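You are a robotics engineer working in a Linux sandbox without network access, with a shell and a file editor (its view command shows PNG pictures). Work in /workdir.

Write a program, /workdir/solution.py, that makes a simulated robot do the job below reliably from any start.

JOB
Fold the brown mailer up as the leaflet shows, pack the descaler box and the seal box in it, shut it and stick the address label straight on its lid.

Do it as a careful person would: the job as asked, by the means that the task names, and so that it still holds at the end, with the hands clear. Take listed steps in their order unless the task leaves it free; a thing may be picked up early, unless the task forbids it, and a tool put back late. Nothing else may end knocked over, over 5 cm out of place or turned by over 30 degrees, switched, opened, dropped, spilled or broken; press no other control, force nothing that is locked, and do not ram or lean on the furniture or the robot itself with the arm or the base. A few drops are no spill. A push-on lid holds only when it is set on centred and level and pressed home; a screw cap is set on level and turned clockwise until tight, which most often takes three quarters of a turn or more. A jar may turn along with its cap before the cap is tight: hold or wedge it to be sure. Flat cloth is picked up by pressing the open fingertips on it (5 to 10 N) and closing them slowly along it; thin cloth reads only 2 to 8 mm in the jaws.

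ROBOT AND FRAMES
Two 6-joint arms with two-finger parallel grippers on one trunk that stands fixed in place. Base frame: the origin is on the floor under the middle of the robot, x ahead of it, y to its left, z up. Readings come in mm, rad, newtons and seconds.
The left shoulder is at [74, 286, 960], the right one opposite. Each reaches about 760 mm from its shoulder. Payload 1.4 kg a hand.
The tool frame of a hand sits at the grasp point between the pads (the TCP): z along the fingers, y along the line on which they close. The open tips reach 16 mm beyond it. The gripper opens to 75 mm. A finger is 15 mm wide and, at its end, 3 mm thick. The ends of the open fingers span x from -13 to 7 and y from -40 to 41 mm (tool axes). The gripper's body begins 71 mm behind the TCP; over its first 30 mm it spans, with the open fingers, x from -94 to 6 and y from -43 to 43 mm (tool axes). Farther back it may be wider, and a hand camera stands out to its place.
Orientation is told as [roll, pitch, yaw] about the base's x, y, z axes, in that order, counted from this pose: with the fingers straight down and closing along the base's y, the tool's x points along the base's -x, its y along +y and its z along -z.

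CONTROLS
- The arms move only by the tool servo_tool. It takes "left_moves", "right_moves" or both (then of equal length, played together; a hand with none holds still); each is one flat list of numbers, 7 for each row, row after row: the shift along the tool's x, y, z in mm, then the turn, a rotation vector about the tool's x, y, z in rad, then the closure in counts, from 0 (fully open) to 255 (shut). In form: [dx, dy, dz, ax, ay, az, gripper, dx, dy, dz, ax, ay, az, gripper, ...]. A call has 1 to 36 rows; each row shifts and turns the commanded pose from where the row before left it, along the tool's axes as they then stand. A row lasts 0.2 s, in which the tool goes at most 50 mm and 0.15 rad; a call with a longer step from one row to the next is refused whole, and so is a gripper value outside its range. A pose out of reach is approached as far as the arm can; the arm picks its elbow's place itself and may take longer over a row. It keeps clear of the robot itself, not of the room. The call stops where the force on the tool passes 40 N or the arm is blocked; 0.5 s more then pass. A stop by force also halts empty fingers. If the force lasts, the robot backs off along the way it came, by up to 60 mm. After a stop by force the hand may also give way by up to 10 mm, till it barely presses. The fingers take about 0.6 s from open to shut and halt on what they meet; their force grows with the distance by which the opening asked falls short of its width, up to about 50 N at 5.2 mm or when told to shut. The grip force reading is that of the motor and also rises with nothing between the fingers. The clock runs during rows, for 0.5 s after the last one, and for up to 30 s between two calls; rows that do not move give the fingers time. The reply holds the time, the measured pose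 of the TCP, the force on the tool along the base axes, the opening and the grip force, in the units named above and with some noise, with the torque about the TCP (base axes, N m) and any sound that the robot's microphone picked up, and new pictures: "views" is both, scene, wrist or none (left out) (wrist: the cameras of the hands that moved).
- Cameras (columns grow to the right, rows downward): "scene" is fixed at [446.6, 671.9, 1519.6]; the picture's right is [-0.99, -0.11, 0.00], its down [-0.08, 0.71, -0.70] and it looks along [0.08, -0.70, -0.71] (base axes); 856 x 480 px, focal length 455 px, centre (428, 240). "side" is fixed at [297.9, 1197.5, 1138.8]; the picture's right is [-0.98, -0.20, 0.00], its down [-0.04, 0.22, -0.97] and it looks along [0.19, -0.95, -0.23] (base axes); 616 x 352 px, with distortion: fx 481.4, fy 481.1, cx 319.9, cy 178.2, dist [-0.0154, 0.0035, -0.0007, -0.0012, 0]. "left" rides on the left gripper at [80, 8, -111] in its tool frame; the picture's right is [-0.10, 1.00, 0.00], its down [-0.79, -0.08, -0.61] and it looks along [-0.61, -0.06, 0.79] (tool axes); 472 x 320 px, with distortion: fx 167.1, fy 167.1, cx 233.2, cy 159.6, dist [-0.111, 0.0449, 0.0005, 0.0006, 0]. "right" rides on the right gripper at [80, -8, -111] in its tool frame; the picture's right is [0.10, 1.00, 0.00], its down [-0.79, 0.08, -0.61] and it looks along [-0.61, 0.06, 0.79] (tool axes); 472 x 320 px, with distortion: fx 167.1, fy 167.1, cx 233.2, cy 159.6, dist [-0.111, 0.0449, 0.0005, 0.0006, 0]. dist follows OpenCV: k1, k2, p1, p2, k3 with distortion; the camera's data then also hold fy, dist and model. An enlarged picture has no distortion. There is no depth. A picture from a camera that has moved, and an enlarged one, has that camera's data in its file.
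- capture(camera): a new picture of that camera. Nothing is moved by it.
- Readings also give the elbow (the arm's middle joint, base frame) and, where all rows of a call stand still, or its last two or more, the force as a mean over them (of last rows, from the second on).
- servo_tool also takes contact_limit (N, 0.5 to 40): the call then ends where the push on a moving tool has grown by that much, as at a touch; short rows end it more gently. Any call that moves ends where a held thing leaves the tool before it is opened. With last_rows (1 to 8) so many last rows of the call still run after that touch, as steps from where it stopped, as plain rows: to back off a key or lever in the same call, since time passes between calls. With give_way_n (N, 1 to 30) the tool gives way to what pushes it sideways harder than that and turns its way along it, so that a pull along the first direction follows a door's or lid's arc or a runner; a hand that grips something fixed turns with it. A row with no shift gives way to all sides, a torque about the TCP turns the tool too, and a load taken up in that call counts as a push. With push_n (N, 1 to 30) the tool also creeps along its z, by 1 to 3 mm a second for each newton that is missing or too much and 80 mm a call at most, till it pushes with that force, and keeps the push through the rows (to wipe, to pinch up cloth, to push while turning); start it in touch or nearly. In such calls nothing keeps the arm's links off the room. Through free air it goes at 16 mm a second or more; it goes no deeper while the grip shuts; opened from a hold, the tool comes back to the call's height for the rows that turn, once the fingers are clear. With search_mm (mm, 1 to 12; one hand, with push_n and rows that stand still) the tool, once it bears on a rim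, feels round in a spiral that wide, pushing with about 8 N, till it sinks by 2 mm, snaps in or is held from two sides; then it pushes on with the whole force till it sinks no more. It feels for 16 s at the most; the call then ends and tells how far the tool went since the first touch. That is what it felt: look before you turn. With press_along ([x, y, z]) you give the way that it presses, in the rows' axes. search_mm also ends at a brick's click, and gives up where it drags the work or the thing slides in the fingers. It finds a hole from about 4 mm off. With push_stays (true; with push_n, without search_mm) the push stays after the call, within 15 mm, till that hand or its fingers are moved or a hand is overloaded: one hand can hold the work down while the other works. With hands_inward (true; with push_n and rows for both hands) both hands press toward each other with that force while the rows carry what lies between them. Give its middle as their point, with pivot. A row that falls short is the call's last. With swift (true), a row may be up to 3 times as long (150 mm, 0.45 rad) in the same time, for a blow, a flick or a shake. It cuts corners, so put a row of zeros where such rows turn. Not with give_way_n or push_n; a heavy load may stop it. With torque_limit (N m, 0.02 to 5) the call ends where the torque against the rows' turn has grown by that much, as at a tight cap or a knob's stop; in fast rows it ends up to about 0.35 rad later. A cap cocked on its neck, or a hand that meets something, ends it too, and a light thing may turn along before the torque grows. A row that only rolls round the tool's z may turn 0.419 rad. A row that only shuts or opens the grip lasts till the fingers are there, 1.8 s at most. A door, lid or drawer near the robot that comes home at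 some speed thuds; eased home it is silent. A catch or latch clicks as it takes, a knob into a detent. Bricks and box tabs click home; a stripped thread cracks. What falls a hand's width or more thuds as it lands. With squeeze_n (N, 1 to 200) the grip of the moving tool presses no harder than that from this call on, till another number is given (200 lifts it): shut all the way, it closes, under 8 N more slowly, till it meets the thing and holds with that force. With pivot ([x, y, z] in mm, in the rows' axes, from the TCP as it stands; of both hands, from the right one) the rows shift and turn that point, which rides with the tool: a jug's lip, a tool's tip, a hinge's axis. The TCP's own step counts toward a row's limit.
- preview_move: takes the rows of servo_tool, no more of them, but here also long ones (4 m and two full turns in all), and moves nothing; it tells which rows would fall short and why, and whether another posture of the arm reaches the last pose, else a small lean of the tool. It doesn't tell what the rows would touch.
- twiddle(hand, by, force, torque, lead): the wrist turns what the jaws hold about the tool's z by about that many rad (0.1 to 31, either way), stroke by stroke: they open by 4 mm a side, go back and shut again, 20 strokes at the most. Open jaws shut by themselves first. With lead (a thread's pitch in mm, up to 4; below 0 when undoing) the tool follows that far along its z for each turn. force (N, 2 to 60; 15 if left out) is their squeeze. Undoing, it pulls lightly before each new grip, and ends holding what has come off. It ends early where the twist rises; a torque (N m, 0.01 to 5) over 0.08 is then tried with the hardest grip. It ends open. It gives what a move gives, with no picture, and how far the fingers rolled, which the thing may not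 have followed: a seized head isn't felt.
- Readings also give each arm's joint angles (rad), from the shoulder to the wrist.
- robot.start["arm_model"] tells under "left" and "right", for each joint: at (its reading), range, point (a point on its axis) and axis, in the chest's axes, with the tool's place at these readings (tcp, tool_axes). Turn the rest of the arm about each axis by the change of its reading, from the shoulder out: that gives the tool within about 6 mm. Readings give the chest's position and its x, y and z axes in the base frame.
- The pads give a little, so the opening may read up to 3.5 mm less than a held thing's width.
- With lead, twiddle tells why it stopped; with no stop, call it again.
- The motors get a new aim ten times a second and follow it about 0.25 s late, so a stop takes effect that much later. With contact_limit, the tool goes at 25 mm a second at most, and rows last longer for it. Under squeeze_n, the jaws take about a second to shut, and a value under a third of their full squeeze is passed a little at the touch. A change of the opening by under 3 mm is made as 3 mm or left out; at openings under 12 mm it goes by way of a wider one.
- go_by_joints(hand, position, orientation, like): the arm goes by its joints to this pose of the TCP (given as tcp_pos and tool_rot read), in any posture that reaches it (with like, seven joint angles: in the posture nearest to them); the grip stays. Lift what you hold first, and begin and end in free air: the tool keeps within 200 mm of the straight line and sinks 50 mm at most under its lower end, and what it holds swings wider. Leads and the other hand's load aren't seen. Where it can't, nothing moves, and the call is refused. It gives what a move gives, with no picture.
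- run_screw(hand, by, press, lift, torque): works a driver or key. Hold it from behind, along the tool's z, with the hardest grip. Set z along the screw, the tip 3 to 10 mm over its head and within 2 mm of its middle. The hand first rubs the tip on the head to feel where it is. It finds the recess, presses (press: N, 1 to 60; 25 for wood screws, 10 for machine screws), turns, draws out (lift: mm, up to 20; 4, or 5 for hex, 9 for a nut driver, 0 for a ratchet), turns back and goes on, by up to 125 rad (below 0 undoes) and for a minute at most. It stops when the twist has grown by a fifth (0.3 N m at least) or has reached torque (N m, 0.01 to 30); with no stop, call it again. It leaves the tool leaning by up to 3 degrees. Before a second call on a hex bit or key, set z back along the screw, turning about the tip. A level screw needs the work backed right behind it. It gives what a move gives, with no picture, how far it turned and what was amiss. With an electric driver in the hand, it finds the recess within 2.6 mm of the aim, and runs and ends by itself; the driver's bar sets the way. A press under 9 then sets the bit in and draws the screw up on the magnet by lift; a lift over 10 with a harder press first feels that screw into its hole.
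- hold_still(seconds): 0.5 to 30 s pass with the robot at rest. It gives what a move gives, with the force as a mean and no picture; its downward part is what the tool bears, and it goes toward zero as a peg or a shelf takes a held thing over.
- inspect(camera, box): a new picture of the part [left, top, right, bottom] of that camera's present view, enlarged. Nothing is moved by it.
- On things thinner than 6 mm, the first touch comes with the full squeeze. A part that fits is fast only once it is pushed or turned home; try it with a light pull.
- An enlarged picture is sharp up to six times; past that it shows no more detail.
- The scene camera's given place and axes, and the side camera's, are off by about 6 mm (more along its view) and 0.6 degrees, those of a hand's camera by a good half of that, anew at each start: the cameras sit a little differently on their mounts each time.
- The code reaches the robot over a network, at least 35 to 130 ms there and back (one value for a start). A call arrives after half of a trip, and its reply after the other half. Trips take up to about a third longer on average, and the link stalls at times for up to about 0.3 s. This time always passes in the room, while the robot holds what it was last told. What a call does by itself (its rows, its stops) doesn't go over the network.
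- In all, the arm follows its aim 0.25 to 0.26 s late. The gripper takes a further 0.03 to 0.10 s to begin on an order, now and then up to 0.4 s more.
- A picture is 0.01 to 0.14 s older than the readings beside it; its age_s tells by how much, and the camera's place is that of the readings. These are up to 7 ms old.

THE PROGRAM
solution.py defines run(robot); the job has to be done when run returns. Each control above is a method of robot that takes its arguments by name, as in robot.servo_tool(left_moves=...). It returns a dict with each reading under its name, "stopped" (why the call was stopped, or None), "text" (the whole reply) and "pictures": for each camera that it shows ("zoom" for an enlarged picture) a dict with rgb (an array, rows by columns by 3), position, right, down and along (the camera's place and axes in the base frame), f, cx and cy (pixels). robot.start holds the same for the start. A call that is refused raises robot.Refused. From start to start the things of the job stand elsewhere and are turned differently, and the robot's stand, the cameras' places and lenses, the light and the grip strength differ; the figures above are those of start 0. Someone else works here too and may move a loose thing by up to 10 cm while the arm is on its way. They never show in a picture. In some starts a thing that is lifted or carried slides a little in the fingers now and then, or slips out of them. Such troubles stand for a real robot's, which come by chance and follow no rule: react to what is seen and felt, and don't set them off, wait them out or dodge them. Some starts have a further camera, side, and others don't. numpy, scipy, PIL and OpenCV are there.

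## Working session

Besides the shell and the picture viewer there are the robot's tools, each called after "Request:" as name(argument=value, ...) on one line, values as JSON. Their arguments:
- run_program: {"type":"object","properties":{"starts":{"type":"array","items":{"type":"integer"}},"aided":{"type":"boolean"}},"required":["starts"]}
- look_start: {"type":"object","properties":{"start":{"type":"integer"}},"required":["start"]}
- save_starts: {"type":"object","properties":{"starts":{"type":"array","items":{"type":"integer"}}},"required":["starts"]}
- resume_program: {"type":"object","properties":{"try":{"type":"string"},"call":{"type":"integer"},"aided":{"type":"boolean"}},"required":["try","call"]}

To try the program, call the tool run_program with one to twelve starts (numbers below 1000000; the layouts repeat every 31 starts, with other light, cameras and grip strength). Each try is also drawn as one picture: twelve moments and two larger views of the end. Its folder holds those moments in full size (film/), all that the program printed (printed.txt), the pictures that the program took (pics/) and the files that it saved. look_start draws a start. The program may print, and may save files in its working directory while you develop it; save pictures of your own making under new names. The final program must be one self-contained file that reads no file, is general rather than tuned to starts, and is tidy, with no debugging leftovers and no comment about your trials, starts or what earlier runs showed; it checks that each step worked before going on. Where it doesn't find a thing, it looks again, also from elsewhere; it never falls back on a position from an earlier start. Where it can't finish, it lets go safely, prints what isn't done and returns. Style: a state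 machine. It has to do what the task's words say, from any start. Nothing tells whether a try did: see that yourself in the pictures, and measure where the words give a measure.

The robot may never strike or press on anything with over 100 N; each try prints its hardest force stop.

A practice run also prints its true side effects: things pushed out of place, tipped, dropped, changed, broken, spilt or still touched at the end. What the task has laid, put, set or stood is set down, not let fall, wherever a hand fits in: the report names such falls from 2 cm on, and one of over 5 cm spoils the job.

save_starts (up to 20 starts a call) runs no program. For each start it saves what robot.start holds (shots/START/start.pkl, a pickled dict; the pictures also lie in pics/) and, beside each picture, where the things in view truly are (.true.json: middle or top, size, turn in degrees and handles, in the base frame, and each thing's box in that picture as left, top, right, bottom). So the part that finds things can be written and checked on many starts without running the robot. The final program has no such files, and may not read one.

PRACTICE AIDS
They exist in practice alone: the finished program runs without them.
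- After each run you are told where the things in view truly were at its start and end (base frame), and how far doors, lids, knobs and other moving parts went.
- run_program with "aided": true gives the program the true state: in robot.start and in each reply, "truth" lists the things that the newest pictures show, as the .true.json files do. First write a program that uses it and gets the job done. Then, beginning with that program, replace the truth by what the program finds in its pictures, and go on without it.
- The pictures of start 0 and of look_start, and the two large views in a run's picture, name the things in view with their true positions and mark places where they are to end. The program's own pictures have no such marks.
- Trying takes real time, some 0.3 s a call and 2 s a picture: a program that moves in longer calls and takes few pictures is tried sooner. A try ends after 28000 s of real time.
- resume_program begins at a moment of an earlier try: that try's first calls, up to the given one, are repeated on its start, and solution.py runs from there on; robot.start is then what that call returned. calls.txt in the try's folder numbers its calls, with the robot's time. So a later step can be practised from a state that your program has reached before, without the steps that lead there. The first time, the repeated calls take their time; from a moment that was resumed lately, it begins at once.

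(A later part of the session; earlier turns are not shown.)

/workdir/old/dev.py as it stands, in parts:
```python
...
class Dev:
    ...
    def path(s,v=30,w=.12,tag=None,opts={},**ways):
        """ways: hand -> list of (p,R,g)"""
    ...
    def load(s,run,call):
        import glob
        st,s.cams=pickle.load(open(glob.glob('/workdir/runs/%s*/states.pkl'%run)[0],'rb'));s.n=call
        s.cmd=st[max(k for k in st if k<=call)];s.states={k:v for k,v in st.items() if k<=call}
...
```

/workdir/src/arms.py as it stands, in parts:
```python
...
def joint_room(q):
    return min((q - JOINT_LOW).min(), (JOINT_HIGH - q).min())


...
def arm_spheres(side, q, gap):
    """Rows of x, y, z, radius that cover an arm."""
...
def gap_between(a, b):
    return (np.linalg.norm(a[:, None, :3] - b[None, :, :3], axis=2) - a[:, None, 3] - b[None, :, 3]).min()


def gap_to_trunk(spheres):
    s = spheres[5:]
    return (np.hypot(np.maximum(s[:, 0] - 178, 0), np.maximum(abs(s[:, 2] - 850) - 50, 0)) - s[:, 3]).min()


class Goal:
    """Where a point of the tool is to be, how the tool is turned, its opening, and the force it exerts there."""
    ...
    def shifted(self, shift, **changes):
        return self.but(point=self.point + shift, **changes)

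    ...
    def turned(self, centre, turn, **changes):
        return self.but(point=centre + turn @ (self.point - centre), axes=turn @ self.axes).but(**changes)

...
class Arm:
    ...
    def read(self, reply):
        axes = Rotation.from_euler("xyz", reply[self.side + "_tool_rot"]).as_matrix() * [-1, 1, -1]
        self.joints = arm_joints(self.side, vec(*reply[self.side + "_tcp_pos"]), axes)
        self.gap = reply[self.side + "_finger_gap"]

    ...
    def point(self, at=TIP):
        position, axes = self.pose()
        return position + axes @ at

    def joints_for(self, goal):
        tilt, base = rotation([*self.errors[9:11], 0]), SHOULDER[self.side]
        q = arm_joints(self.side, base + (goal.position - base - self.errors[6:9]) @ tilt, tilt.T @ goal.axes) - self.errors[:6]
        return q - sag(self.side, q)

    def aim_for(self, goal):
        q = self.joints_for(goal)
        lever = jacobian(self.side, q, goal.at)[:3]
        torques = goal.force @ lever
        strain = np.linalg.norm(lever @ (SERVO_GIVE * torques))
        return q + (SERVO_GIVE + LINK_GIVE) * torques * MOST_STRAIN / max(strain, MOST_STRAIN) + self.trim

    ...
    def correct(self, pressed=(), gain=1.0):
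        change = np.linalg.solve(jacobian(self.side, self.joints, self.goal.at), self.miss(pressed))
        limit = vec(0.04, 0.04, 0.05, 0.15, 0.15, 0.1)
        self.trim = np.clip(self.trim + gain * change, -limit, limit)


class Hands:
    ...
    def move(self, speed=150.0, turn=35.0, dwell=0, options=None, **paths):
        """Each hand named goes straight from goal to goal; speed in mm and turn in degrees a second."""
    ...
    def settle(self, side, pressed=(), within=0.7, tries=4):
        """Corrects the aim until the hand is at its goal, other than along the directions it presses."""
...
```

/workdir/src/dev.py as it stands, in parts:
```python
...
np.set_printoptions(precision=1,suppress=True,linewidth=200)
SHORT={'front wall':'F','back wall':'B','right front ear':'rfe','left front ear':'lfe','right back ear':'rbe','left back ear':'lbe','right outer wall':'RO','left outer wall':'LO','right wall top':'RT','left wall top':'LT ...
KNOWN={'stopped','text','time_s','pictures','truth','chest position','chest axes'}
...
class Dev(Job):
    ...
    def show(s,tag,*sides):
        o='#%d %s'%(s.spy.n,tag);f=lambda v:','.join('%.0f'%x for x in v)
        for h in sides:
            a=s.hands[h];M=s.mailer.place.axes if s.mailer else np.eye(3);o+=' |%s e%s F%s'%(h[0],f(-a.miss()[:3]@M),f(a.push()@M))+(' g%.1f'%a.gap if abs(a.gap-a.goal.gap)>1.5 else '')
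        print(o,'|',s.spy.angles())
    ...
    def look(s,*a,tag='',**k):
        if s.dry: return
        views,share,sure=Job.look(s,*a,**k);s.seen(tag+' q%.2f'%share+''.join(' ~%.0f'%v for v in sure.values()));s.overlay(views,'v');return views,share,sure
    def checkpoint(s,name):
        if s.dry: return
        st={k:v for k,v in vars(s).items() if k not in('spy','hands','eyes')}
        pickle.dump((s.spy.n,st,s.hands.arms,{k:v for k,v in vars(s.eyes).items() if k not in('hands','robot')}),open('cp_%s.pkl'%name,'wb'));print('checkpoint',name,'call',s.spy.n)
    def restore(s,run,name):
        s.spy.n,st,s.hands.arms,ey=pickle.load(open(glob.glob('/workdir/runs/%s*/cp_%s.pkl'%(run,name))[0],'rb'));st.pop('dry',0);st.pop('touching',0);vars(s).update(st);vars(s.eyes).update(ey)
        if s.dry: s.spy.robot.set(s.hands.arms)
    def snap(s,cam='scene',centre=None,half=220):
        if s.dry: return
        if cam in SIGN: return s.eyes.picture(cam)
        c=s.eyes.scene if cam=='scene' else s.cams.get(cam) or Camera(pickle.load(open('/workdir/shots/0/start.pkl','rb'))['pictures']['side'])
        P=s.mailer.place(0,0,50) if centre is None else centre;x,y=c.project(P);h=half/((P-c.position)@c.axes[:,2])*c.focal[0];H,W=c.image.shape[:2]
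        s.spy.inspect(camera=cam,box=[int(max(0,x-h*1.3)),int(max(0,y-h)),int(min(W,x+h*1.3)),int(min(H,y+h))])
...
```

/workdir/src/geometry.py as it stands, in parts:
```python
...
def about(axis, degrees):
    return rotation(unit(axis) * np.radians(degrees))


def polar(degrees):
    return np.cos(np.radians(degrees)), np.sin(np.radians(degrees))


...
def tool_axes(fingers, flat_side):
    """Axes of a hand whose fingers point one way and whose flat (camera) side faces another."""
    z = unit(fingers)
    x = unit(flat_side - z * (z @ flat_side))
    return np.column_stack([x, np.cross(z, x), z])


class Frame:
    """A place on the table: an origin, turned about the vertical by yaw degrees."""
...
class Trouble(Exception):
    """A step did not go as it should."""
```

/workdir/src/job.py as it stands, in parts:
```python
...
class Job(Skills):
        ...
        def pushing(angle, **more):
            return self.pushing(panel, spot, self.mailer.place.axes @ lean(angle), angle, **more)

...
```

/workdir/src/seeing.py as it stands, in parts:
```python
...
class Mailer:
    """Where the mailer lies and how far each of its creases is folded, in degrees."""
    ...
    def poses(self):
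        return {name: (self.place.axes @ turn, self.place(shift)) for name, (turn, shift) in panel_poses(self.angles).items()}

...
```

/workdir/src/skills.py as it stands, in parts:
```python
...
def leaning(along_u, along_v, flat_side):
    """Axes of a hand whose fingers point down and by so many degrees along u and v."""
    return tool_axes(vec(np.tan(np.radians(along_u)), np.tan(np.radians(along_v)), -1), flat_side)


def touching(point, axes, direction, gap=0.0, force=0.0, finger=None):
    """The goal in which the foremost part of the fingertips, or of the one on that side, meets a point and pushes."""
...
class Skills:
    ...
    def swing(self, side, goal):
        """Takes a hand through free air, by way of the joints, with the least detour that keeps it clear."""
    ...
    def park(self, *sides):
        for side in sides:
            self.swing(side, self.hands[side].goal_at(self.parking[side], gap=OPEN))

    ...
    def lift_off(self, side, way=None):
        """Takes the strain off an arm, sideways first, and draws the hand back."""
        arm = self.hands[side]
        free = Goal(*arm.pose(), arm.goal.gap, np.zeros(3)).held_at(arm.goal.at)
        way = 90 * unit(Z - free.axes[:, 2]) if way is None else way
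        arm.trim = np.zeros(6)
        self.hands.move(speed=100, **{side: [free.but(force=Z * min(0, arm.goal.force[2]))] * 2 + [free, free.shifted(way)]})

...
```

```bash
cd /workdir && cat mock.py mont.py scan.py; ls runs | tail -8; ls runs/040*; cat runs/040*/printed.txt
```

```text
"""dry run: python3 mock.py START ; ideal arms, drawn pictures; reports clearances"""
import sys,glob,json,pickle,runpy,os; sys.path.insert(0,'/workdir/src')
import dev
from dev import *
class Mock:
    dry=True
    class Refused(Exception): pass
    def __init__(s,n):
        s.start=pickle.load(open(f'/workdir/shots/{n}/start.pkl','rb'));s.r=dict(s.start);s.k=0
        s.c={h:[*arm_points(h,Arm(h,s.r).joints)[:2],0] for h in SIGN};s.job=None
    def set(s,arms):
        s.c={h:[*arm_points(h,a.aim)[:2],255*(1-a.goal.gap/75)] for h,a in arms.items()}
    def out(s):
        for h,c in s.c.items():
            p,R=c[:2]
            if s.job and h in s.loaded: p,R,_=arm_points(h,s.loaded[h])
            s.r[h+'_tcp_pos']=list(p);s.r[h+'_tool_rot']=list(Rotation.from_matrix(R*[-1,1,-1]).as_euler('xyz'));s.r[h+'_finger_gap']=75*(1-c[2]/255)
        return dict(s.r,stopped=None,text='')
    loaded={}
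    def __getattr__(s,n): return lambda **k:s.out()
def play(self,steps,options):
    """ideal motion, with checks"""
    w={};job=JOB[0];job.spy.n+=1
    for goals in (dict(zip(steps,row)) for row in zip(*steps.values())):
        for h,g in goals.items():
            a=self[h];a.goal=g;a.trim=np.zeros(6);a.aim=a.aim_for(g);a.joints=a.joints_for(g);a.gap=g.gap
            for q in(a.aim,a.joints):
                if joint_room(q)<.04: w[h+' reach']=min(w.get(h+' reach',(9,)),(round(joint_room(q),2),str(np.degrees(q).round())))
            if min(a.aim[4],np.pi-a.aim[4])<.2: w[h+' singular']=1
        def low(k,v,lim):
            if v<lim: w[k]=min(w.get(k,99),round(v))
        sp={h:arm_spheres(h,self[h].aim,self[h].gap) for h in SIGN};low('arms(aim)',gap_between(*sp.values()),5)
        for h in steps: low(h+' trunk',gap_to_trunk(sp[h]),0)
        sp={h:arm_spheres(h,self[h].joints,self[h].gap) for h in SIGN};low('arms',gap_between(*sp.values()),5)
        for h in steps:
            g=goals[h];P=hand_points(g.gap)@g.axes.T+g.position;low(h+' table',min(P[:,2].min(),(sp[h][:29,2]-sp[h][:29,3]).min())-TABLE,-.5)
            low(h+' board',(np.hypot(np.maximum(sp[h][:,1]-20,0),np.maximum(sp[h][:,2]-830,0))-sp[h][:,3]).min() if getattr(job,'mind_board',True) else 9,0)
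            if job.mailer:
                for name,(T,sh) in job.mailer.poses().items():
                    if name in getattr(job,'touching',()) or not any(abs(job.mailer.angles[k])>5 for k in chain(name)): continue
                    L=(sp[h][:,:3]-sh)@T;poly=np.float32(PANELS[name][3]);near=abs(L[:,2]-1.5)<sp[h][:,3]+1
                    for l,r in zip(L[near],sp[h][near,3]):
                        if r>11: low(h+' '+name,np.hypot(max(0,-cv2.pointPolygonTest(poly,(l[0],l[1]),True)),l[2]-1.5)-r-1.5,0)
    if w:
        f=[x for x in traceback.extract_stack() if x.filename.endswith(('job.py','solution.py','skills.py'))][-1];key=(f.name,f.lineno,tuple(w))
        if key not in SAID or os.environ.get('ALL'): print('MOCK',f.name,f.lineno,w,file=sys.stderr)
        SAID.add(key)
SAID=set()
def chain(n): return [] if n is None else [n]+chain(PANELS[n][0])
def hand_points(gap):
    P=[(x,s*(gap/2+y),z) for s in(-1,1) for x,z,t in((7,16,3),(-7,16,3),(-22,-3,8),(-44,-23,15),(-64,-36,20),(-101,-47,25),(7,-50,25),(7,-70,27),(-94,-70,27)) for y in(0,t)]
    return np.array(P+[(x,y,z) for x in(-94,6) for y in(-43,43) for z in(-71,-101)]+[(x,y,z) for x in(70,105) for y in(-22,22) for z in(-100,-136)],float)
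JOB=[]
if __name__=='__main__':
    Hands.play=play;Hands.settle=lambda *a,**k:None;Arm.correct=lambda *a,**k:None;Hands.wait=lambda *a,**k:None
    init=Dev.__init__
    def init2(s,r): init(s,r);JOB.append(s)
    Dev.__init__=init2;n=int(sys.argv[1]) if len(sys.argv)>1 else 0
    def fb(s): s.park('left','right');x,y,a=json.load(open('/workdir/truepose.json'))[n];s.mailer=Mailer(Frame(x,y,np.degrees(a)))
    Dev.find_blank=fb
    def cal(s):
        for h in SIGN:
            G=s.calibration_goals(h,11)
            for g in G: s.swing(h,g)
            s.park(h)
        s.misses=0
    Dev.calibrate=cal
    os.makedirs('/tmp/mock',exist_ok=True);os.chdir('/tmp/mock')
    if not os.environ.get('V'): sys.stdout=open('out.txt','w')
    try: runpy.run_path('/workdir/solution.py')['run'](Mock(n))
    finally: print('mock done',file=sys.stderr)
import sys,glob,cv2,numpy as np,os
# usage: mont.py [run|-] cols scale pattern... ; makes pics/m.png
def last(): return sorted(glob.glob('/workdir/runs/*'))[-1]
run=last() if sys.argv[1]=='-' else glob.glob('/workdir/runs/%s*'%sys.argv[1])[0]
cols=int(sys.argv[2]);sc=float(sys.argv[3]);fs=[]
for p in sys.argv[4:]: fs+=sorted(glob.glob(os.path.join(run,p)))
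ims=[]
for f in fs:
    im=cv2.imread(f);im=cv2.resize(im,None,fx=sc,fy=sc,interpolation=cv2.INTER_AREA);cv2.putText(im,os.path.basename(f)[:-4],(3,14),0,.5,(0,255,255),1);ims.append(im)
H=max(i.shape[0] for i in ims);W=max(i.shape[1] for i in ims)
o=np.zeros((H*((len(ims)+cols-1)//cols),W*cols,3),np.uint8)
for k,im in enumerate(ims): o[k//cols*H:k//cols*H+im.shape[0],k%cols*W:k%cols*W+im.shape[1]]=im
cv2.imwrite('/workdir/pics/m.png',o);print(run,len(ims),o.shape)
import sys; sys.path.insert(0,'/workdir/src')
from dev import *
S=pickle.load(open('/workdir/shots/0/start.pkl','rb'));ARM={h:Arm(h,S) for h in SIGN}
def room(h,g):
    a=ARM[h];o=9
    for q in(a.joints_for(g),a.aim_for(g)):
        r=np.minimum(q-JOINT_LOW,JOINT_HIGH-q)
        if r.min()<o: o=r.min();k=r.argmin()
    return '%3d/%d'%(np.degrees(o),k)
def lowest(g):
    import mock
    return (mock.hand_points(g.gap)@g.axes.T+g.position)[:,2].min()-TABLE
033_start0
034_start0
035_start0
036_start0
037_start0
038_start0
039_start0
040_start0
calls.txt
cp_B.pkl
cp_F.pkl
film
film.png
log.pkl
ov_0148_v0.png
ov_0148_v1.png
ov_0148_v2.png
ov_0168_v0.png
ov_0168_v1.png
ov_0168_v2.png
ov_0201_v0.png
ov_0201_v1.png
ov_0201_v2.png
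pics
printed.txt
solution.py
#143 on edge |l e-3,2,1 F0,-4,-5 | 399,236,741 y9 
#144 scooped |l e-2,-3,-7 F-0,-4,-2 | 400,234,741 y8 B=9 LID=42 TF=5
   seen  q0.83 ~2 ~1 ~1 [401.2 232.8] 8.0 back=2 lid=8 flap=2
#155 push 20 |l e0,-3,0 F-0,-2,3 | 400,234,741 y8 B=24 LID=31 TF=1
#156 push 45 |l e0,-1,-3 F-0,-2,3 | 400,234,741 y8 B=42 LID=19 TF=1
#157 push 75 |l e0,6,-4 F0,-5,1 | 400,234,741 y8 B=65 LID=19 TF=1
#158 push 100 |l e-3,-1,-2 F0,-6,-0 | 400,234,741 y8 B=98 LID=11 TF?1
#159 push 120 |l e1,-1,-2 F-0,-7,-3 | 400,234,741 y8 B=120 LID=-17 TF?1
#160 push 135 |l e1,-0,-2 F-0,-8,-7 | 400,234,741 y8 B=134 LID=-36 TF=-3
#161 push 145 |l e1,2,2 F-0,-11,-14 | 400,233,741 y8 B=139 lbe=-9 LID=-43 rbe=-9 TF=-3
#162 push 150 |l e1,3,2 F-0,-12,-18 | 400,233,741 y8 B=144 lbe=-21 LID=-49 rbe=-21 TF=-3
   seen  q0.85 ~1 ~1 ~2 ~32 ~1 [401.8 230.7] 7.8 back=70 lid=-22 flap=-1 lbe=-2 rbe=-8
checkpoint B call 168
#172 gripped |l e-0,1,-1 F0,-0,-0 g2.5 | 400,234,742 y8 B=68 lbe=-7 LID=-21 rbe?-7 TF=-1
#175 lifted |l e0,1,0 F-1,1,2 g2.5 | 397,300,768 y8 t10 B=68 lbe?-7 lfe=1 LID=-20 rbe?-7 TF=-1
#180 entry |r e1,1,0 F0,1,0 | 397,301,768 y8 t10 B=68 lbe?-7 lfe=1 LID=-20 rbe=-7 TF=-1
#181 under |r e2,-3,0 F-0,2,-2 | 397,304,766 y8 t10 B=71 lbe?-7 lfe=1 LID=-20 rbe?-7 TF=-2
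#184 down |l e0,-1,6 F-0,0,0 |r e1,-2,1 F0,2,-2 | 400,312,746 y8 t5 B=68 lbe?-7 lfe=1 LID=-19 rbe?-7
#188 pinned |l e-1,-1,0 F0,0,-20 |r e0,-1,1 F0,2,-1 | 400,312,741 y8 B=67 F=12 lbe=-7 lfe=1 LID=-19 rbe=-7
#189 push 25 |r e4,3,-5 F-1,-1,5 | 400,312,741 y8 B=67 F=16 lbe=-7 lfe=1 LID=-19 rbe=-7
#190 push 50 |r e0,-5,-13 F-1,2,4 | 400,312,741 y8 B=67 F=28 lbe=-7 lfe=1 LID=-19 rbe=-7
#191 push 80 |r e-4,-8,-6 F0,6,1 | 400,312,741 y8 B=67 F=54 lbe=-7 lfe=1 LID=-19 rbe=-7
#192 push 110 |r e-6,-13,-15 F0,7,-1 | 400,313,741 y8 B=67 F=74 lbe=-7 lfe=1 LID=-19 rbe=-7
#193 push 130 |r e-6,-1,-3 F0,7,-2 | 400,313,741 y8 B=67 F=117 lbe=-7 lfe=1 LID=-19 rbe=-7
#194 push 140 |r e-6,3,-4 F-0,6,-5 | 400,313,741 y8 B=67 F=135 lbe=-7 lfe=-1 LID=-19 rbe=-7 rfe=-1
#195 push 146 |r e-6,1,-1 F0,8,-9 | 400,313,741 y8 B=67 F=138 lbe=-7 lfe=-6 LID=-19 rbe=-7 rfe=-6
#198 free | 400,313,742 y8 B=67 F=75 lbe=-7 lfe=-1 LID=-19 rbe=-7 rfe=-1
   seen  q0.91 ~1 ~1 ~1 ~2 ~2 [402.5 311.7] 6.7 front=75 back=68 lid=-20 flap=-1 lfe=-2 lbe=-2 rbe=-8
checkpoint F call 201
```

View /workdir/runs/040_start0/film.png

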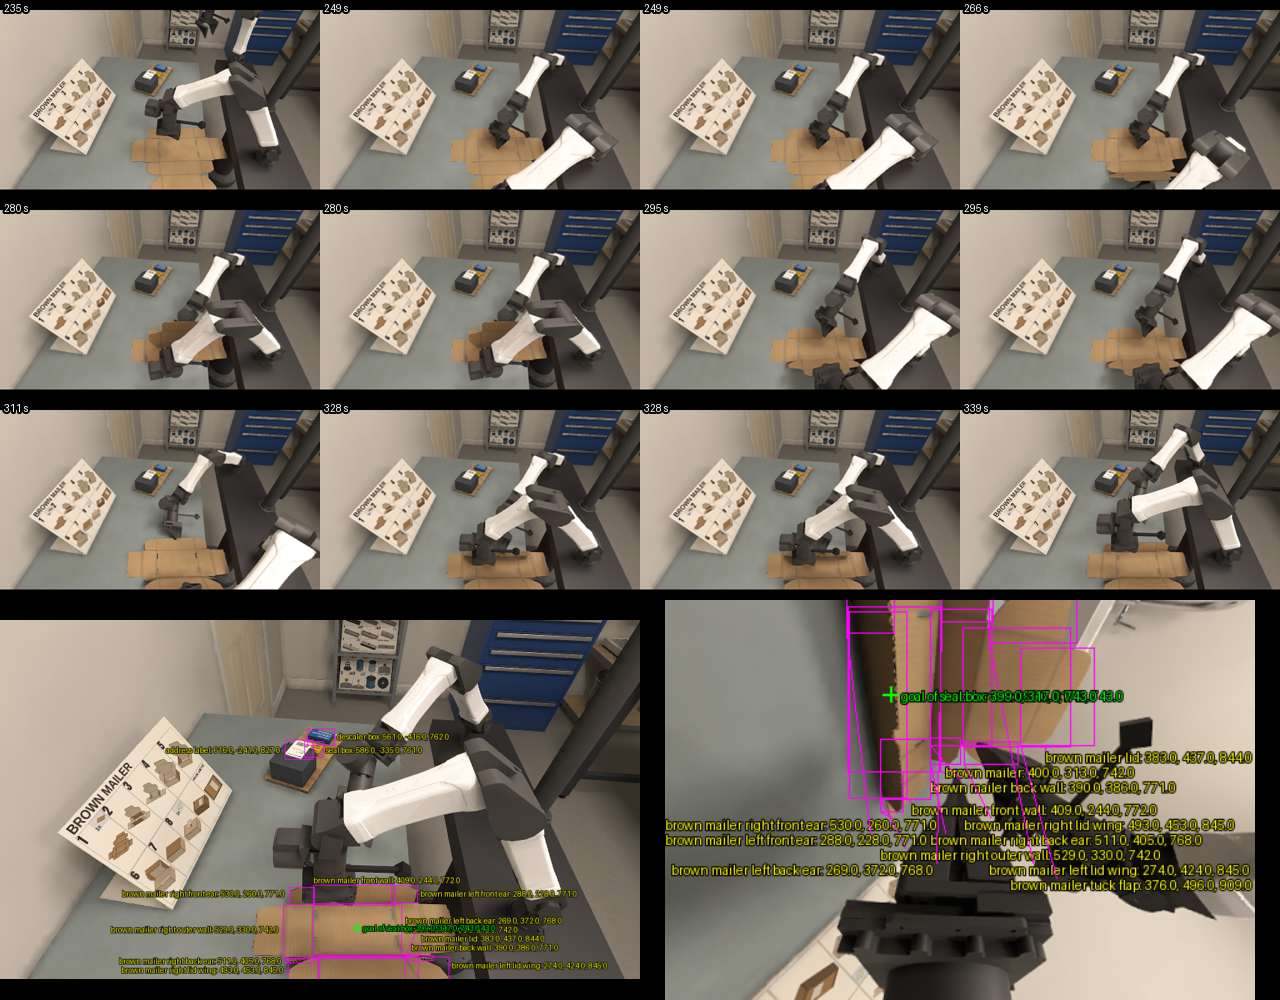

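```bash
cd /workdir && ls pics | head -50; ls old; ls start0/pics
```

```text
m.png
m2.png
an_cal.py
an_cal2.py
an_cal3.py
an_cal4.py
an_finger.py
an_lay.py
an_probe.py
dev.py
idk.py
kin.py
mock.py
vis.py
000_left.json
000_left.png
000_right.json
000_right.png
000_scene.json
000_scene.png
000_side.json
000_side.png
```

```bash
cd /workdir && cat > fit.py <<'EOF'
"""offline clearance model + orientation search"""
import sys; sys.path.insert(0,'/workdir/src')
from dev import *
from scipy.spatial import ConvexHull
import itertools
S0=pickle.load(open('/workdir/shots/0/start.pkl','rb'));ARM={h:Arm(h,S0) for h in SIGN}
PROF=[(16,-7,3),(-3,-22,9),(-23,-44,16),(-36,-64,20),(-47,-101,24),(-71,-101,27)]
FV=[np.array([(x,y,z) for z,xb,t in (a,b) for x in (7,xb) for y in (0,t)],float) for a,b in zip(PROF,PROF[1:])]
def box(x,y,z): return np.array(list(itertools.product(x,y,z)),float)
def cyl(x,r,z): return np.array([(x+r*np.cos(a),r*np.sin(a),k) for a in np.arange(8)*np.pi/4 for k in z])
BV=[box((-94,6),(-43,43),(-71,-101)),cyl(-43,31,(-101,-200)),box((0,80),(-10,10),(-108,-128)),box((72,107),(-22,22),(-100,-138))]
def eq(v): return np.unique(ConvexHull(v).equations.round(5),axis=0)
FE=[eq(v) for v in FV];BE=[eq(v) for v in BV]
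def hand_sd(g,P,part=None):
    L=(P-g.position)@g.axes;F=L.copy();F[:,1]=abs(F[:,1])-g.gap/2
    d=[(F@e[:,:3].T+e[:,3]).max(1) for e in FE]+[(L@e[:,:3].T+e[:,3]).max(1) for e in BE]
    return np.min(d if part is None else [d[i] for i in part],0)
def hand_verts(g):
    F=np.vstack(FV)+[0,g.gap/2,0];return np.vstack([F,F*[1,-1,1]]+BV)@g.axes.T+g.position
def dense(step=5.):
    o={};grid=np.mgrid[-240:240:step,-130:310:step].reshape(2,-1).T
    for n,(*_,c) in PANELS.items():
        e=EDGES[n][0];o[n]=np.vstack([e[:len(e)//2]+1.5*Z]+[vec(*p,1.5) for p in grid if cv2.pointPolygonTest(np.float32(c),p,False)>0])
    return o
DENSE=dense()
def cloud(m): return {n:DENSE[n]@T.T+s for n,(T,s) in m.poses().items()}
def jroom(h,g,a=None):
    a=a or ARM[h];return np.degrees(min(joint_room(a.joints_for(g)),joint_room(a.aim_for(g))))
def clear(h,g,cl,touch=(),other=None,board=True,arm=None):
    """clearances by name; for touched panels only the parts beyond the tips count"""
    a=arm or ARM[h];q=a.joints_for(g);o={'joint':jroom(h,g,a)};sp=arm_spheres(h,q,g.gap);V_=hand_verts(g)
    far=np.linalg.norm(V_-g.position,axis=1)>np.hypot(g.gap/2+10,30)
    o['table']=min(V_[far,2].min(),(sp[:22,2]-sp[:22,3]).min())-TABLE;o['trunk']=gap_to_trunk(sp)+15
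    if board: o['board']=(np.hypot(np.maximum(sp[:,1]-22,0),np.maximum(sp[:,2]-830,0))-sp[:,3]).min()
    for n,P in cl.items():
        if P[:,2].max()<TABLE+5: continue
        near=P[np.linalg.norm(P-g.position,axis=1)<260]
        d=hand_sd(g,near,range(2,9) if n in touch else None).min()-1.5 if len(near) else 99
        o[n]=min(d+(12 if n in touch else 0),(np.linalg.norm(P[::6,None]-sp[None,:22,:3],axis=2)-sp[:22,3]).min())
    if other is not None: o['arms']=gap_between(sp,arm_spheres(OTHER[h],ARM[OTHER[h]].joints_for(other),other.gap))+8
    return o
def worst(o,n=3): return ' '.join('%s=%.0f'%kv for kv in sorted(o.items(),key=lambda kv:kv[1])[:n])
def ori(lu,lv,az): return leaning(lu,lv,vec(*polar(az),0))
def search(h,make,m,touch=(),other=None,lus=range(-60,61,15),lvs=range(-60,61,15),azs=range(0,360,30),top=6,board=True,states=None):
    """make(axes,state)->goal ; states: list of mailers"""
    states=states or [m];cls=[cloud(s) for s in states];res=[]
    for lu,lv,az in itertools.product(lus,lvs,azs):
        gs=[make(s.place.axes@ori(lu,lv,az),s) for s in states]
        if min(jroom(h,g) for g in gs)<3: continue
        o={}
        for g,cl in zip(gs,cls):
            for k,v in clear(h,g,cl,touch,other,board).items(): o[k]=min(o.get(k,999),v)
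            if min(o.values())<-8: break
        res.append((min(o.values())+.05*sum(min(v,30) for v in sorted(o.values())[:4]),(lu,lv,az),o))
    for s,k,o in sorted(res,key=lambda r:-r[0])[:top]: print('  ',k,worst(o,4))
def but(m,**a): return Mailer(m.place,{**m.angles,**{k.replace('_',' '):v for k,v in a.items()}})
def push(m,panel,spot,axes,gap=0,finger=None):
    T,s=m.poses()[panel];return touching(T@vec(*spot,0)+s,axes,T[:,2],gap,2,finger)
EOF
cat > /tmp/s1.py <<'EOF'
import sys; sys.path.insert(0,'/workdir')
from fit import *
import time
for place in (Frame(400,313,8),Frame(430,325,-100),Frame(430,170,-100)):
    m=Mailer(place,dict(front=90,back=68,lid=-20))
    for u in (-30,):
      for lean in (0,15,25,35):
        g=Goal(m.point('front',u,-101),place.axes@leaning(lean,0,-U),3,at=(0,0,0));print(place.origin[:2],place.yaw,u,lean,worst(clear('left',g,cloud(m),('front',))))
place=Frame(430,325,-100);m=Mailer(place,dict(front=90,back=68,lid=-20));hold=Goal(m.point('front',-30,-101),place.axes@leaning(25,0,-U),3,at=(0,0,0))
t=time.time()
for ear,v in (('right front ear',-1),('right back ear',1)):
    for angs in ((0,45,90,135),(0,45),(90,135)):
        print(ear,angs);st=[but(m,**{ear.replace(' ','_'):a}) for a in angs]
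        search('right',lambda ax,s:push(s,ear,(138,v*90),ax),m,(ear,),hold,states=st,top=4,lus=range(-60,1,15))
print(time.time()-t)
EOF
python3 /tmp/s1.py; nproc
```

```text
[400. 313.] 8.0 -30 0 front=12 right front ear=25 joint=50
[400. 313.] 8.0 -30 15 front=12 left front ear=49 joint=50
[400. 313.] 8.0 -30 25 front=12 joint=39 left front ear=40
[400. 313.] 8.0 -30 35 front=12 left front ear=24 joint=29
[430. 325.] -100.0 -30 0 front=12 joint=14 right front ear=25
[430. 325.] -100.0 -30 15 joint=5 front=12 left front ear=49
[430. 325.] -100.0 -30 25 joint=-1 front=12 left front ear=40
[430. 325.] -100.0 -30 35 joint=-8 front=12 left front ear=24
[430. 170.] -100.0 -30 0 front=12 right front ear=25 joint=41
[430. 170.] -100.0 -30 15 front=12 joint=34 left front ear=49
[430. 170.] -100.0 -30 25 front=12 joint=28 left front ear=40
[430. 170.] -100.0 -30 35 front=12 joint=22 left front ear=24
right front ear (0, 45, 90, 135)
   (-45, 15, 240) front=16 right back ear=17 right front ear=21 right wing=21
   (-45, 15, 300) right wing=13 front=14 right front ear=16 flap=31
   (-30, 15, 240) front=13 right front ear=18 right wing=19 joint=21
   (-45, 30, 240) front=11 right front ear=17 trunk=22 joint=22
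right front ear (0, 45)
   (-45, 15, 330) table=29 right front ear=29 board=30 front=35
   (-45, -30, 60) joint=28 front=29 right front ear=29 table=37
   (-45, 15, 300) front=27 right front ear=29 trunk=33 right wing=44
   (-30, 15, 300) right front ear=27 front=32 trunk=33 joint=38
right front ear (90, 135)
   (-45, 15, 240) front=16 right back ear=17 right front ear=21 right wing=21
   (-60, 30, 270) right back ear=15 front=17 right front ear=19 board=23
   (-45, 0, 0) front=14 arms=14 right front ear=16 joint=22
   (-45, 15, 300) right wing=13 front=14 right front ear=16 flap=31
right back ear (0, 45, 90, 135)
   (-45, 45, 270) right front ear=16 back=23 front=24 board=26
   (-45, 30, 300) right front ear=14 right wing=16 back=20 lid=24
   (-45, 45, 240) board=14 right front ear=18 back=24 front=24
   (-30, 30, 240) joint=13 right wing=16 arms=21 board=24
right back ear (0, 45)
   (-45, 30, 270) board=26 right wing=29 right back ear=30 back=30
   (-30, 45, 300) right wing=25 table=27 right front ear=28 back=29
   (-30, 30, 240) board=24 back=27 joint=28 right back ear=29
   (-30, 15, 240) board=24 right wing=24 joint=26 back=27
right back ear (90, 135)
   (-60, 0, 30) back=21 table=22 lid=24 board=24
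   (-45, 30, 330) joint=19 right front ear=22 back=24 table=30
   (-45, 45, 240) right front ear=19 back=24 front=24 joint=25
   (-30, 45, 240) right front ear=17 arms=20 front=21 back=21
16.04113459587097
2
```

```bash
cd /workdir && cat > /tmp/s1.py <<'EOF'
import sys; sys.path.insert(0,'/workdir')
from fit import *
A=dict(front=90,back=68,lid=-20);A.update({'right front ear':75,'right back ear':75})
def hold(m): return Goal(m.point('front',-30,-101),m.place.axes@leaning(10,0,-U),3,at=(0,0,0))
T=('right inner','right rim','right outer')
m=Mailer(Frame(430,325,-95),A)
for ang in (3,45,90):
    print('raise',ang);st=[but(m,right_outer=ang)]
    search('right',lambda ax,s:push(s,'right inner',(205,0),ax),m,T,hold(m),states=st,top=3,lus=range(-60,1,15),azs=range(240,301,15))
for y in (325,250,170,130):
  m=Mailer(Frame(430,y,-95),A)
  for ang,gap in ((0,0),(90,60),(140,50),(175,20)):
    print('y',y,'roll',ang,end='');st=[but(m,right_outer=90,right_rim=ang/2,right_inner=ang/2)]
    search('right',lambda ax,s:push(s,'right inner',(208,5),ax,gap,-s.place.axes[:,0]),m,T,hold(m),states=st,top=1,lus=range(-45,1,15) if ang<100 else (0,),lvs=range(0,50,10),azs=(270,))
EOF
python3 /tmp/s1.py
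```

```text
raise 3
   (0, 30, 270) right inner=28 joint=30 right rim=36 table=44
   (0, 30, 255) right inner=27 right rim=35 joint=36 board=40
   (-15, 30, 285) right inner=27 board=37 table=40 right rim=46
raise 45
   (-30, 0, 255) right inner=25 joint=28 board=37 right wing=53
   (-30, 0, 270) right inner=25 joint=26 right wing=40 board=55
   (-30, 0, 285) joint=25 right inner=25 right wing=45 right back ear=54
raise 90
   (-60, 15, 270) right inner=35 right back ear=37 right wing=38 right front ear=39
   (-60, 15, 285) right inner=34 right front ear=35 right wing=38 right back ear=42
   (-60, 15, 255) right back ear=34 right inner=35 right wing=38 joint=42
y 325 roll 0   (-45, 20, 270) right inner=30 right back ear=38 joint=39 right front ear=39
y 325 roll 90   (-30, 40, 270) right back ear=1 right front ear=4 arms=15 right outer=26
y 325 roll 140y 325 roll 175y 250 roll 0   (-45, 10, 270) right inner=32 right back ear=37 right front ear=38 right wing=39
y 250 roll 90   (-15, 30, 270) arms=5 right back ear=6 right front ear=13 joint=27
y 250 roll 140   (0, 40, 270) arms=-7 right back ear=4 right front ear=4 joint=9
y 250 roll 175   (0, 40, 270) right front ear=-5 right back ear=-1 arms=-0 right inner=14
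y 170 roll 0   (-45, 10, 270) right inner=32 board=33 right back ear=37 right front ear=38
y 170 roll 90   (0, 20, 270) arms=5 right back ear=13 joint=15 right front ear=18
y 170 roll 140   (0, 20, 270) arms=3 right back ear=4 right front ear=5 board=12
y 170 roll 175   (0, 20, 270) right front ear=-3 right back ear=-2 arms=2 right inner=15
y 130 roll 0   (-30, 40, 270) board=20 right inner=21 right front ear=40 right back ear=41
y 130 roll 90   (0, 10, 270) board=-8 right back ear=11 flap=14 joint=15
y 130 roll 140   (0, 10, 270) board=-12 right back ear=4 right front ear=5 right wing=7
y 130 roll 175   (0, 10, 270) board=-12 right back ear=-5 right front ear=-1 lid=5
```

```bash
cd /workdir && cp solution.py old/exp_040.py && python3 - <<'EOF'
s=open('src/job.py').read()
s+='''
    def grip_wall(self, side, panel, spot, lean, squeeze=40):
        """Takes a standing wall between the fingers, which come down along it leaning along its crease."""
        hands, (turn, _) = self.hands, self.mailer.poses()[panel]
        _, _, outward, _ = PANELS[panel]
        down, along = turn @ -outward, turn @ lean
        goal = Goal(self.mailer.point(panel, *spot), tool_axes(down + along, -along), 36, at=np.zeros(3))
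        self.swing(side, goal.shifted(-85 * down))
        hands.move(speed=100, **{side: goal.shifted(-48 * down)})
        hands.settle(side, within=1.5)
        hands.move(speed=80, **{side: goal})
        hands.settle(side, within=1.5)
        hands.move(dwell=5, options={"squeeze_n": squeeze}, **{side: goal.but(gap=0)})
        if not 1.0 < hands[side].gap:
            raise Trouble(f"the {side} hand did not get hold of the mailer")

    def bend(self, side, panel, degrees):
        """Folds the panel that a hand holds to an angle."""
        goal, (_, hinge, outward, _) = self.hands[side].goal, PANELS[panel]
        centre, crease = self.mailer.point(panel, *hinge), self.mailer.poses()[panel][0] @ np.cross(outward, Z)
        self.hands.move(speed=60, **{side: [goal.turned(centre, about(crease, (degrees - self.mailer.angles[panel]) * t)) for t in (0.5, 1)]})
        self.mailer.angles[panel] = degrees

    def carry(self, side, target, lift=8.0):
        """The hand that holds the mailer lifts it a little and sets it down in another place."""
        goal, place = self.hands[side].goal.but(force=(0, 0, 0)), self.mailer.place
        shift, turn = target.origin - place.origin, target.yaw - place.yaw
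        path = [goal.turned(place.origin, about(Z, turn * t)).shifted(shift * t + lift * Z) for t in np.linspace(0, 1, 2 + int(abs(turn) / 15))]
        self.mailer.place = target
        self.hands.move(speed=100, turn=30, **{side: path})
        self.hands.settle(side, within=1.5)
        self.hands.move(speed=40, **{side: path[-1].shifted(-lift * Z, force=-5 * Z)})

    def fold_ear(self, side, ear, lean, most=140):
        hands, place = self.hands, self.mailer.place
        wall, _, outward, _ = PANELS[ear]
        spot, axes = (138 * outward[0], 90 * PANELS[wall][2][1]), place.axes @ lean
        ready = self.pushing(ear, spot, axes, self.mailer.angles[ear], off=14)
        self.swing(side, ready.shifted(70 * outward @ place.axes.T + 45 * Z))
        hands.move(speed=100, **{side: ready})
        hands.settle(side, within=2)
        self.show("ready", side)
        for angles in ((15, 30, 45), (60, 75, 90), (105, 120), (most,), (most,)):
            hands.move(speed=60, **{side: [self.pushing(ear, spot, axes, angle) for angle in angles]})
            hands[side].correct(gain=0.7)
            self.show(f"ear {angles[-1]}", side)
        hands.move(speed=80, **{side: [self.pushing(ear, spot, axes, angle, off=3) for angle in (most - 15, 100, 75)]})
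        self.lift_off(side, 50 * outward @ place.axes.T + 40 * Z)
        self.mailer.angles[ear] = 0.54 * most
'''
open('src/job.py','w').write(s)
EOF
cat > solution.py <<'EOF'
import sys; sys.path.insert(0,'/workdir/src')
from dev import *
@experiment
def run(d):
    d.restore('040_start0','F');H=d.hands
    d.park('right')
    d.touching=('front',)
    d.grip_wall('left','front',(-45,-101),np.tan(np.radians(15))*U);d.show('gripped','left')
    d.bend('left','front',90);d.show('upright','left')
    d.touching=tuple(PANELS);d.carry('left',Frame(430,325,-90));d.show('carried','left');d.touching=('front',)
    d.look({'front':5,'back':8,'lid':8,'right front ear':8,'right back ear':8},10);d.snap()
    d.checkpoint('T')
    d.touching=('front','right front ear');d.fold_ear('right','right front ear',leaning(-45,15,-V));d.show('ear1','left','right')
    d.touching=('front','right back ear');d.fold_ear('right','right back ear',leaning(-45,38,-V));d.show('ear2','left','right')
    d.look({'front':5,'back':8,'lid':8,'right front ear':12,'right back ear':12},10);d.snap();d.snap('side')
    d.checkpoint('E')
EOF
python3 mock.py 0
```

```text
mock done
```

Request:
resume_program(try="040_start0", call=201, aided=true)

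```text
start 0: the program ran to its end; ended at 406 s after 47 calls; force stops 0; side effects: sp box front is still touched; picture: runs/041_start0/film.png
truly, at the start (base frame, mm): brown mailer middle [424.0, 115.0, 741.0], turned -84.0 degrees; descaler box middle [561.0, -416.0, 762.0], turned -17.0 degrees; brown mailer inside top [428.0, 115.0, 743.0], turned -84.0 degrees; seal box middle [586.0, -335.0, 761.0], turned -17.0 degrees; address label middle [616.0, -241.0, 827.0], turned -17.0 degrees; brown mailer right front ear middle [345.0, -16.0, 741.0], turned to -0.0 degrees (shut 90.0, open 0.0); brown mailer front wall middle [332.0, 106.0, 741.0], turned to 0.0 degrees (shut 90.0, open 0.0); brown mailer right outer wall middle [437.0, -15.0, 741.0], turned to 0.0 degrees (shut 90.0, open 0.0); brown mailer right wall top middle [440.0, -49.0, 741.0], turned to 0.0 degrees (shut 90.0, open 0.0); brown mailer left front ear middle [321.0, 228.0, 741.0], turned to -0.0 degrees (shut 90.0, open 0.0); brown mailer right inner wall middle [443.0, -84.0, 741.0], turned to 0.0 degrees (shut 90.0, open 0.0); brown mailer left outer wall middle [412.0, 244.0, 741.0], turned to 0.0 degrees (shut 90.0, open 0.0); brown mailer right back ear middle [527.0, 2.0, 741.0], turned to 0.0 degrees (shut 90.0, open 0.0); brown mailer back wall middle [517.0, 124.0, 741.0], turned to -0.0 degrees (shut 90.0, open 0.0); brown mailer left wall top middle [408.0, 279.0, 741.0], turned to 0.0 degrees (shut 90.0, open 0.0); brown mailer left inner wall middle [405.0, 313.0, 741.0], turned to 0.0 degrees (shut 90.0, open 0.0)
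truly, at the end (base frame, mm): brown mailer middle [428.0, 335.0, 741.0], turned -88.0 degrees; descaler box middle [561.0, -416.0, 762.0], turned -17.0 degrees; brown mailer inside top [432.0, 335.0, 743.0], turned -88.0 degrees; seal box middle [586.0, -335.0, 761.0], turned -17.0 degrees; address label middle [616.0, -241.0, 827.0], turned -17.0 degrees; brown mailer front wall middle [366.0, 333.0, 773.0], turned to 90.5 degrees (shut 90.0, open 0.0); brown mailer left front ear middle [362.0, 455.0, 772.0], turned to -1.0 degrees (shut 90.0, open 0.0); brown mailer right wall top middle [433.0, 170.0, 742.0], turned to -0.0 degrees (shut 90.0, open 0.0); brown mailer right inner wall middle [434.0, 136.0, 742.0], turned to -0.0 degrees (shut 90.0, open 0.0); brown mailer right back ear middle [500.0, 229.0, 780.0], turned to 62.5 degrees (shut 90.0, open 0.0); brown mailer right outer wall middle [432.0, 205.0, 742.0], turned to 0.2 degrees (shut 90.0, open 0.0); brown mailer right front ear middle [396.0, 233.0, 771.0], turned to 77.0 degrees (shut 90.0, open 0.0); brown mailer left outer wall middle [424.0, 465.0, 742.0], turned to 0.6 degrees (shut 90.0, open 0.0); brown mailer left wall top middle [423.0, 500.0, 742.0], turned to -0.0 degrees (shut 90.0, open 0.0); brown mailer right lid wing middle [597.0, 230.0, 804.0], turned to -0.0 degrees (shut 90.0, open 0.0); brown mailer back wall middle [513.0, 338.0, 762.0], turned to 40.6 degrees (shut 90.0, open 0.0)
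truly, parts that move: brown mailer right front ear turns from 90 (shut) to 0 (open) degrees: -0 at the start, -6.9 to 148.3 on the way, 77 at the end; brown mailer front wall turns from 90 (shut) to 0 (open) degrees: 0 at the start, 0 to 138.4 on the way, 90.5 at the end; brown mailer right outer wall turns from 90 (shut) to 0 (open) degrees: 0 at the start, 0 to 0.4 on the way, 0.2 at the end; brown mailer right wall top turns from 90 (shut) to 0 (open) degrees: 0 at the start, 0 to 0 on the way, -0 at the end; brown mailer left front ear turns from 90 (shut) to 0 (open) degrees: -0 at the start, -6.9 to 1.3 on the way, -1 at the end; brown mailer right inner wall turns from 90 (shut) to 0 (open) degrees: 0 at the start, 0 to 0 on the way, -0 at the end; brown mailer left outer wall turns from 90 (shut) to 0 (open) degrees: 0 at the start, 0 to 0.9 on the way, 0.6 at the end; brown mailer right back ear turns from 90 (shut) to 0 (open) degrees: 0 at the start, -21.4 to 121.9 on the way, 62.5 at the end
#208 gripped |l e0,2,-2 F-0,-0,0 g2.3 | 400,316,742 y7 B=67 F=74 lbe=-7 lfe=-1 LID=-19 rbe?-7 rfe=-1
#209 upright |l e1,1,-2 F0,-0,-0 g2.3 | 400,317,742 y7 B=66 F=89 lbe=-7 lfe=-1 LID=-19 rbe?-7 rfe=-1
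#214 carried |l e-1,1,-1 F1,0,-6 g2.3 | 429,328,743 y-89 t1 B=66 F=90 lbe=-7 lfe=-1 LID=-19 rbe?-7 rfe=-1
   seen  q0.64 ~1 ~1 ~2 ~16 ~1 [431.8 327.6] -89.9 front=90 back=67 lid=-18 flap=-1 lfe=-2 lbe=-2 rbe=-5
checkpoint T call 217
#223 ready |r e1,-2,-3 F-1,0,-1 | 429,329,743 y-90 t1 B=66 F=90 lbe=-7 lfe=-1 LID?-19 rbe=-7 rfe=1
#224 ear 45 |r e-2,-7,-5 F-0,1,0 | 430,329,743 y-89 t1 B=66 F=89 lbe=-7 lfe=-1 LID?-19 rbe=-7 rfe=41
#225 ear 90 |r e-1,-8,-2 F-1,0,0 | 436,331,742 y-89 B=66 F=88 lbe=-7 lfe=-1 LID?-19 rbe=-7 rfe=92
#226 ear 120 |r e2,4,1 F-1,-0,-0 | 436,331,742 y-89 B=66 F=88 lbe=-7 lfe=-1 LID?-19 rbe=-7 rfe=120
#227 ear 140 |r e2,2,0 F-1,-1,-1 | 436,331,742 y-89 B=66 F=88 lbe=-7 lfe=-1 LID?-19 rbe=-7 rfe=143
#228 ear 140 |r e-0,-1,2 F-1,-1,-1 | 435,331,742 y-89 B=66 F=88 lbe=-7 lfe=-1 LID?-19 rbe=-7 rfe=148
#230 ear1 |l e-1,6,-1 F1,-0,-4 g2.3 |r e-2,-4,-5 F2,-0,2 | 435,331,742 y-89 B=66 F=88 lbe=-7 lfe=-1 LID?-19 rbe=-7 rfe=77
#236 ready |r e1,5,3 F-6,-1,-4 | 430,335,741 y-88 B=66 F=90 lbe?-7 lfe=-1 LID?-19 rbe=-3 rfe=77
#237 ear 45 |r e-12,-37,-25 F-1,-1,1 | 426,335,742 y-89 B=70 F=90 lbe?-7 lfe=-1 LID?-19 rbe=59 rfe=77
#238 ear 90 |r e2,-16,-8 F-2,1,-1 | 426,335,742 y-88 t1 B=42 F=91 lbe?-7 lfe=-1 LID?-19 rbe=77 rfe=77
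#239 ear 120 |r e-1,-3,-0 F-3,2,-1 | 428,335,742 y-88 B=31 F=90 lbe?-7 lfe=-1 LID?-19 rbe=106 rfe=77
#240 ear 140 |r e-2,-3,0 F-2,2,-1 | 428,335,741 y-88 B=28 F=90 lbe?-7 lfe=-1 LID?-19 rbe=121 rfe=77
#241 ear 140 |r e-1,-1,1 F-2,2,-1 | 428,335,741 y-88 B=27 F=90 lbe?-7 lfe=-1 LID?-19 rbe=121 rfe=77
#243 ear2 |l e-5,-1,-1 F2,1,-5 g2.3 |r e2,0,-7 F1,-1,1 | 428,335,741 y-88 B=40 F=90 lbe?-7 lfe=-1 LID?-19 rbe=62 rfe=77
   seen  q0.73 ~1 ~1 ~1 ~24 ~2 [428.3 329.8] -88.1 front=94 back=38 lid=-17 flap=-1 lfe=-2 lbe=-2 rfe=76 rbe=67
checkpoint E call 248
```

```bash
cd /workdir && ls runs/041*/pics runs/041*/*.png && python3 mont.py - 3 0.6 'pics/*zoom.png' 'ov_0246_v2.png'
```

```text
runs/041_start0/film.png
runs/041_start0/ov_0216_v0.png
runs/041_start0/ov_0216_v1.png
runs/041_start0/ov_0246_v0.png
runs/041_start0/ov_0246_v1.png
runs/041_start0/ov_0246_v2.png

runs/041_start0/pics:
237_right.json
237_right.png
252_zoom.json
252_zoom.png
253_left.json
253_left.png
254_zoom.json
254_zoom.png
283_zoom.json
283_zoom.png
284_left.json
284_left.png
285_right.json
285_right.png
286_zoom.json
286_zoom.png
288_zoom.json
288_zoom.png
/workdir/runs/041_start0 6 (768, 1698, 3)
```

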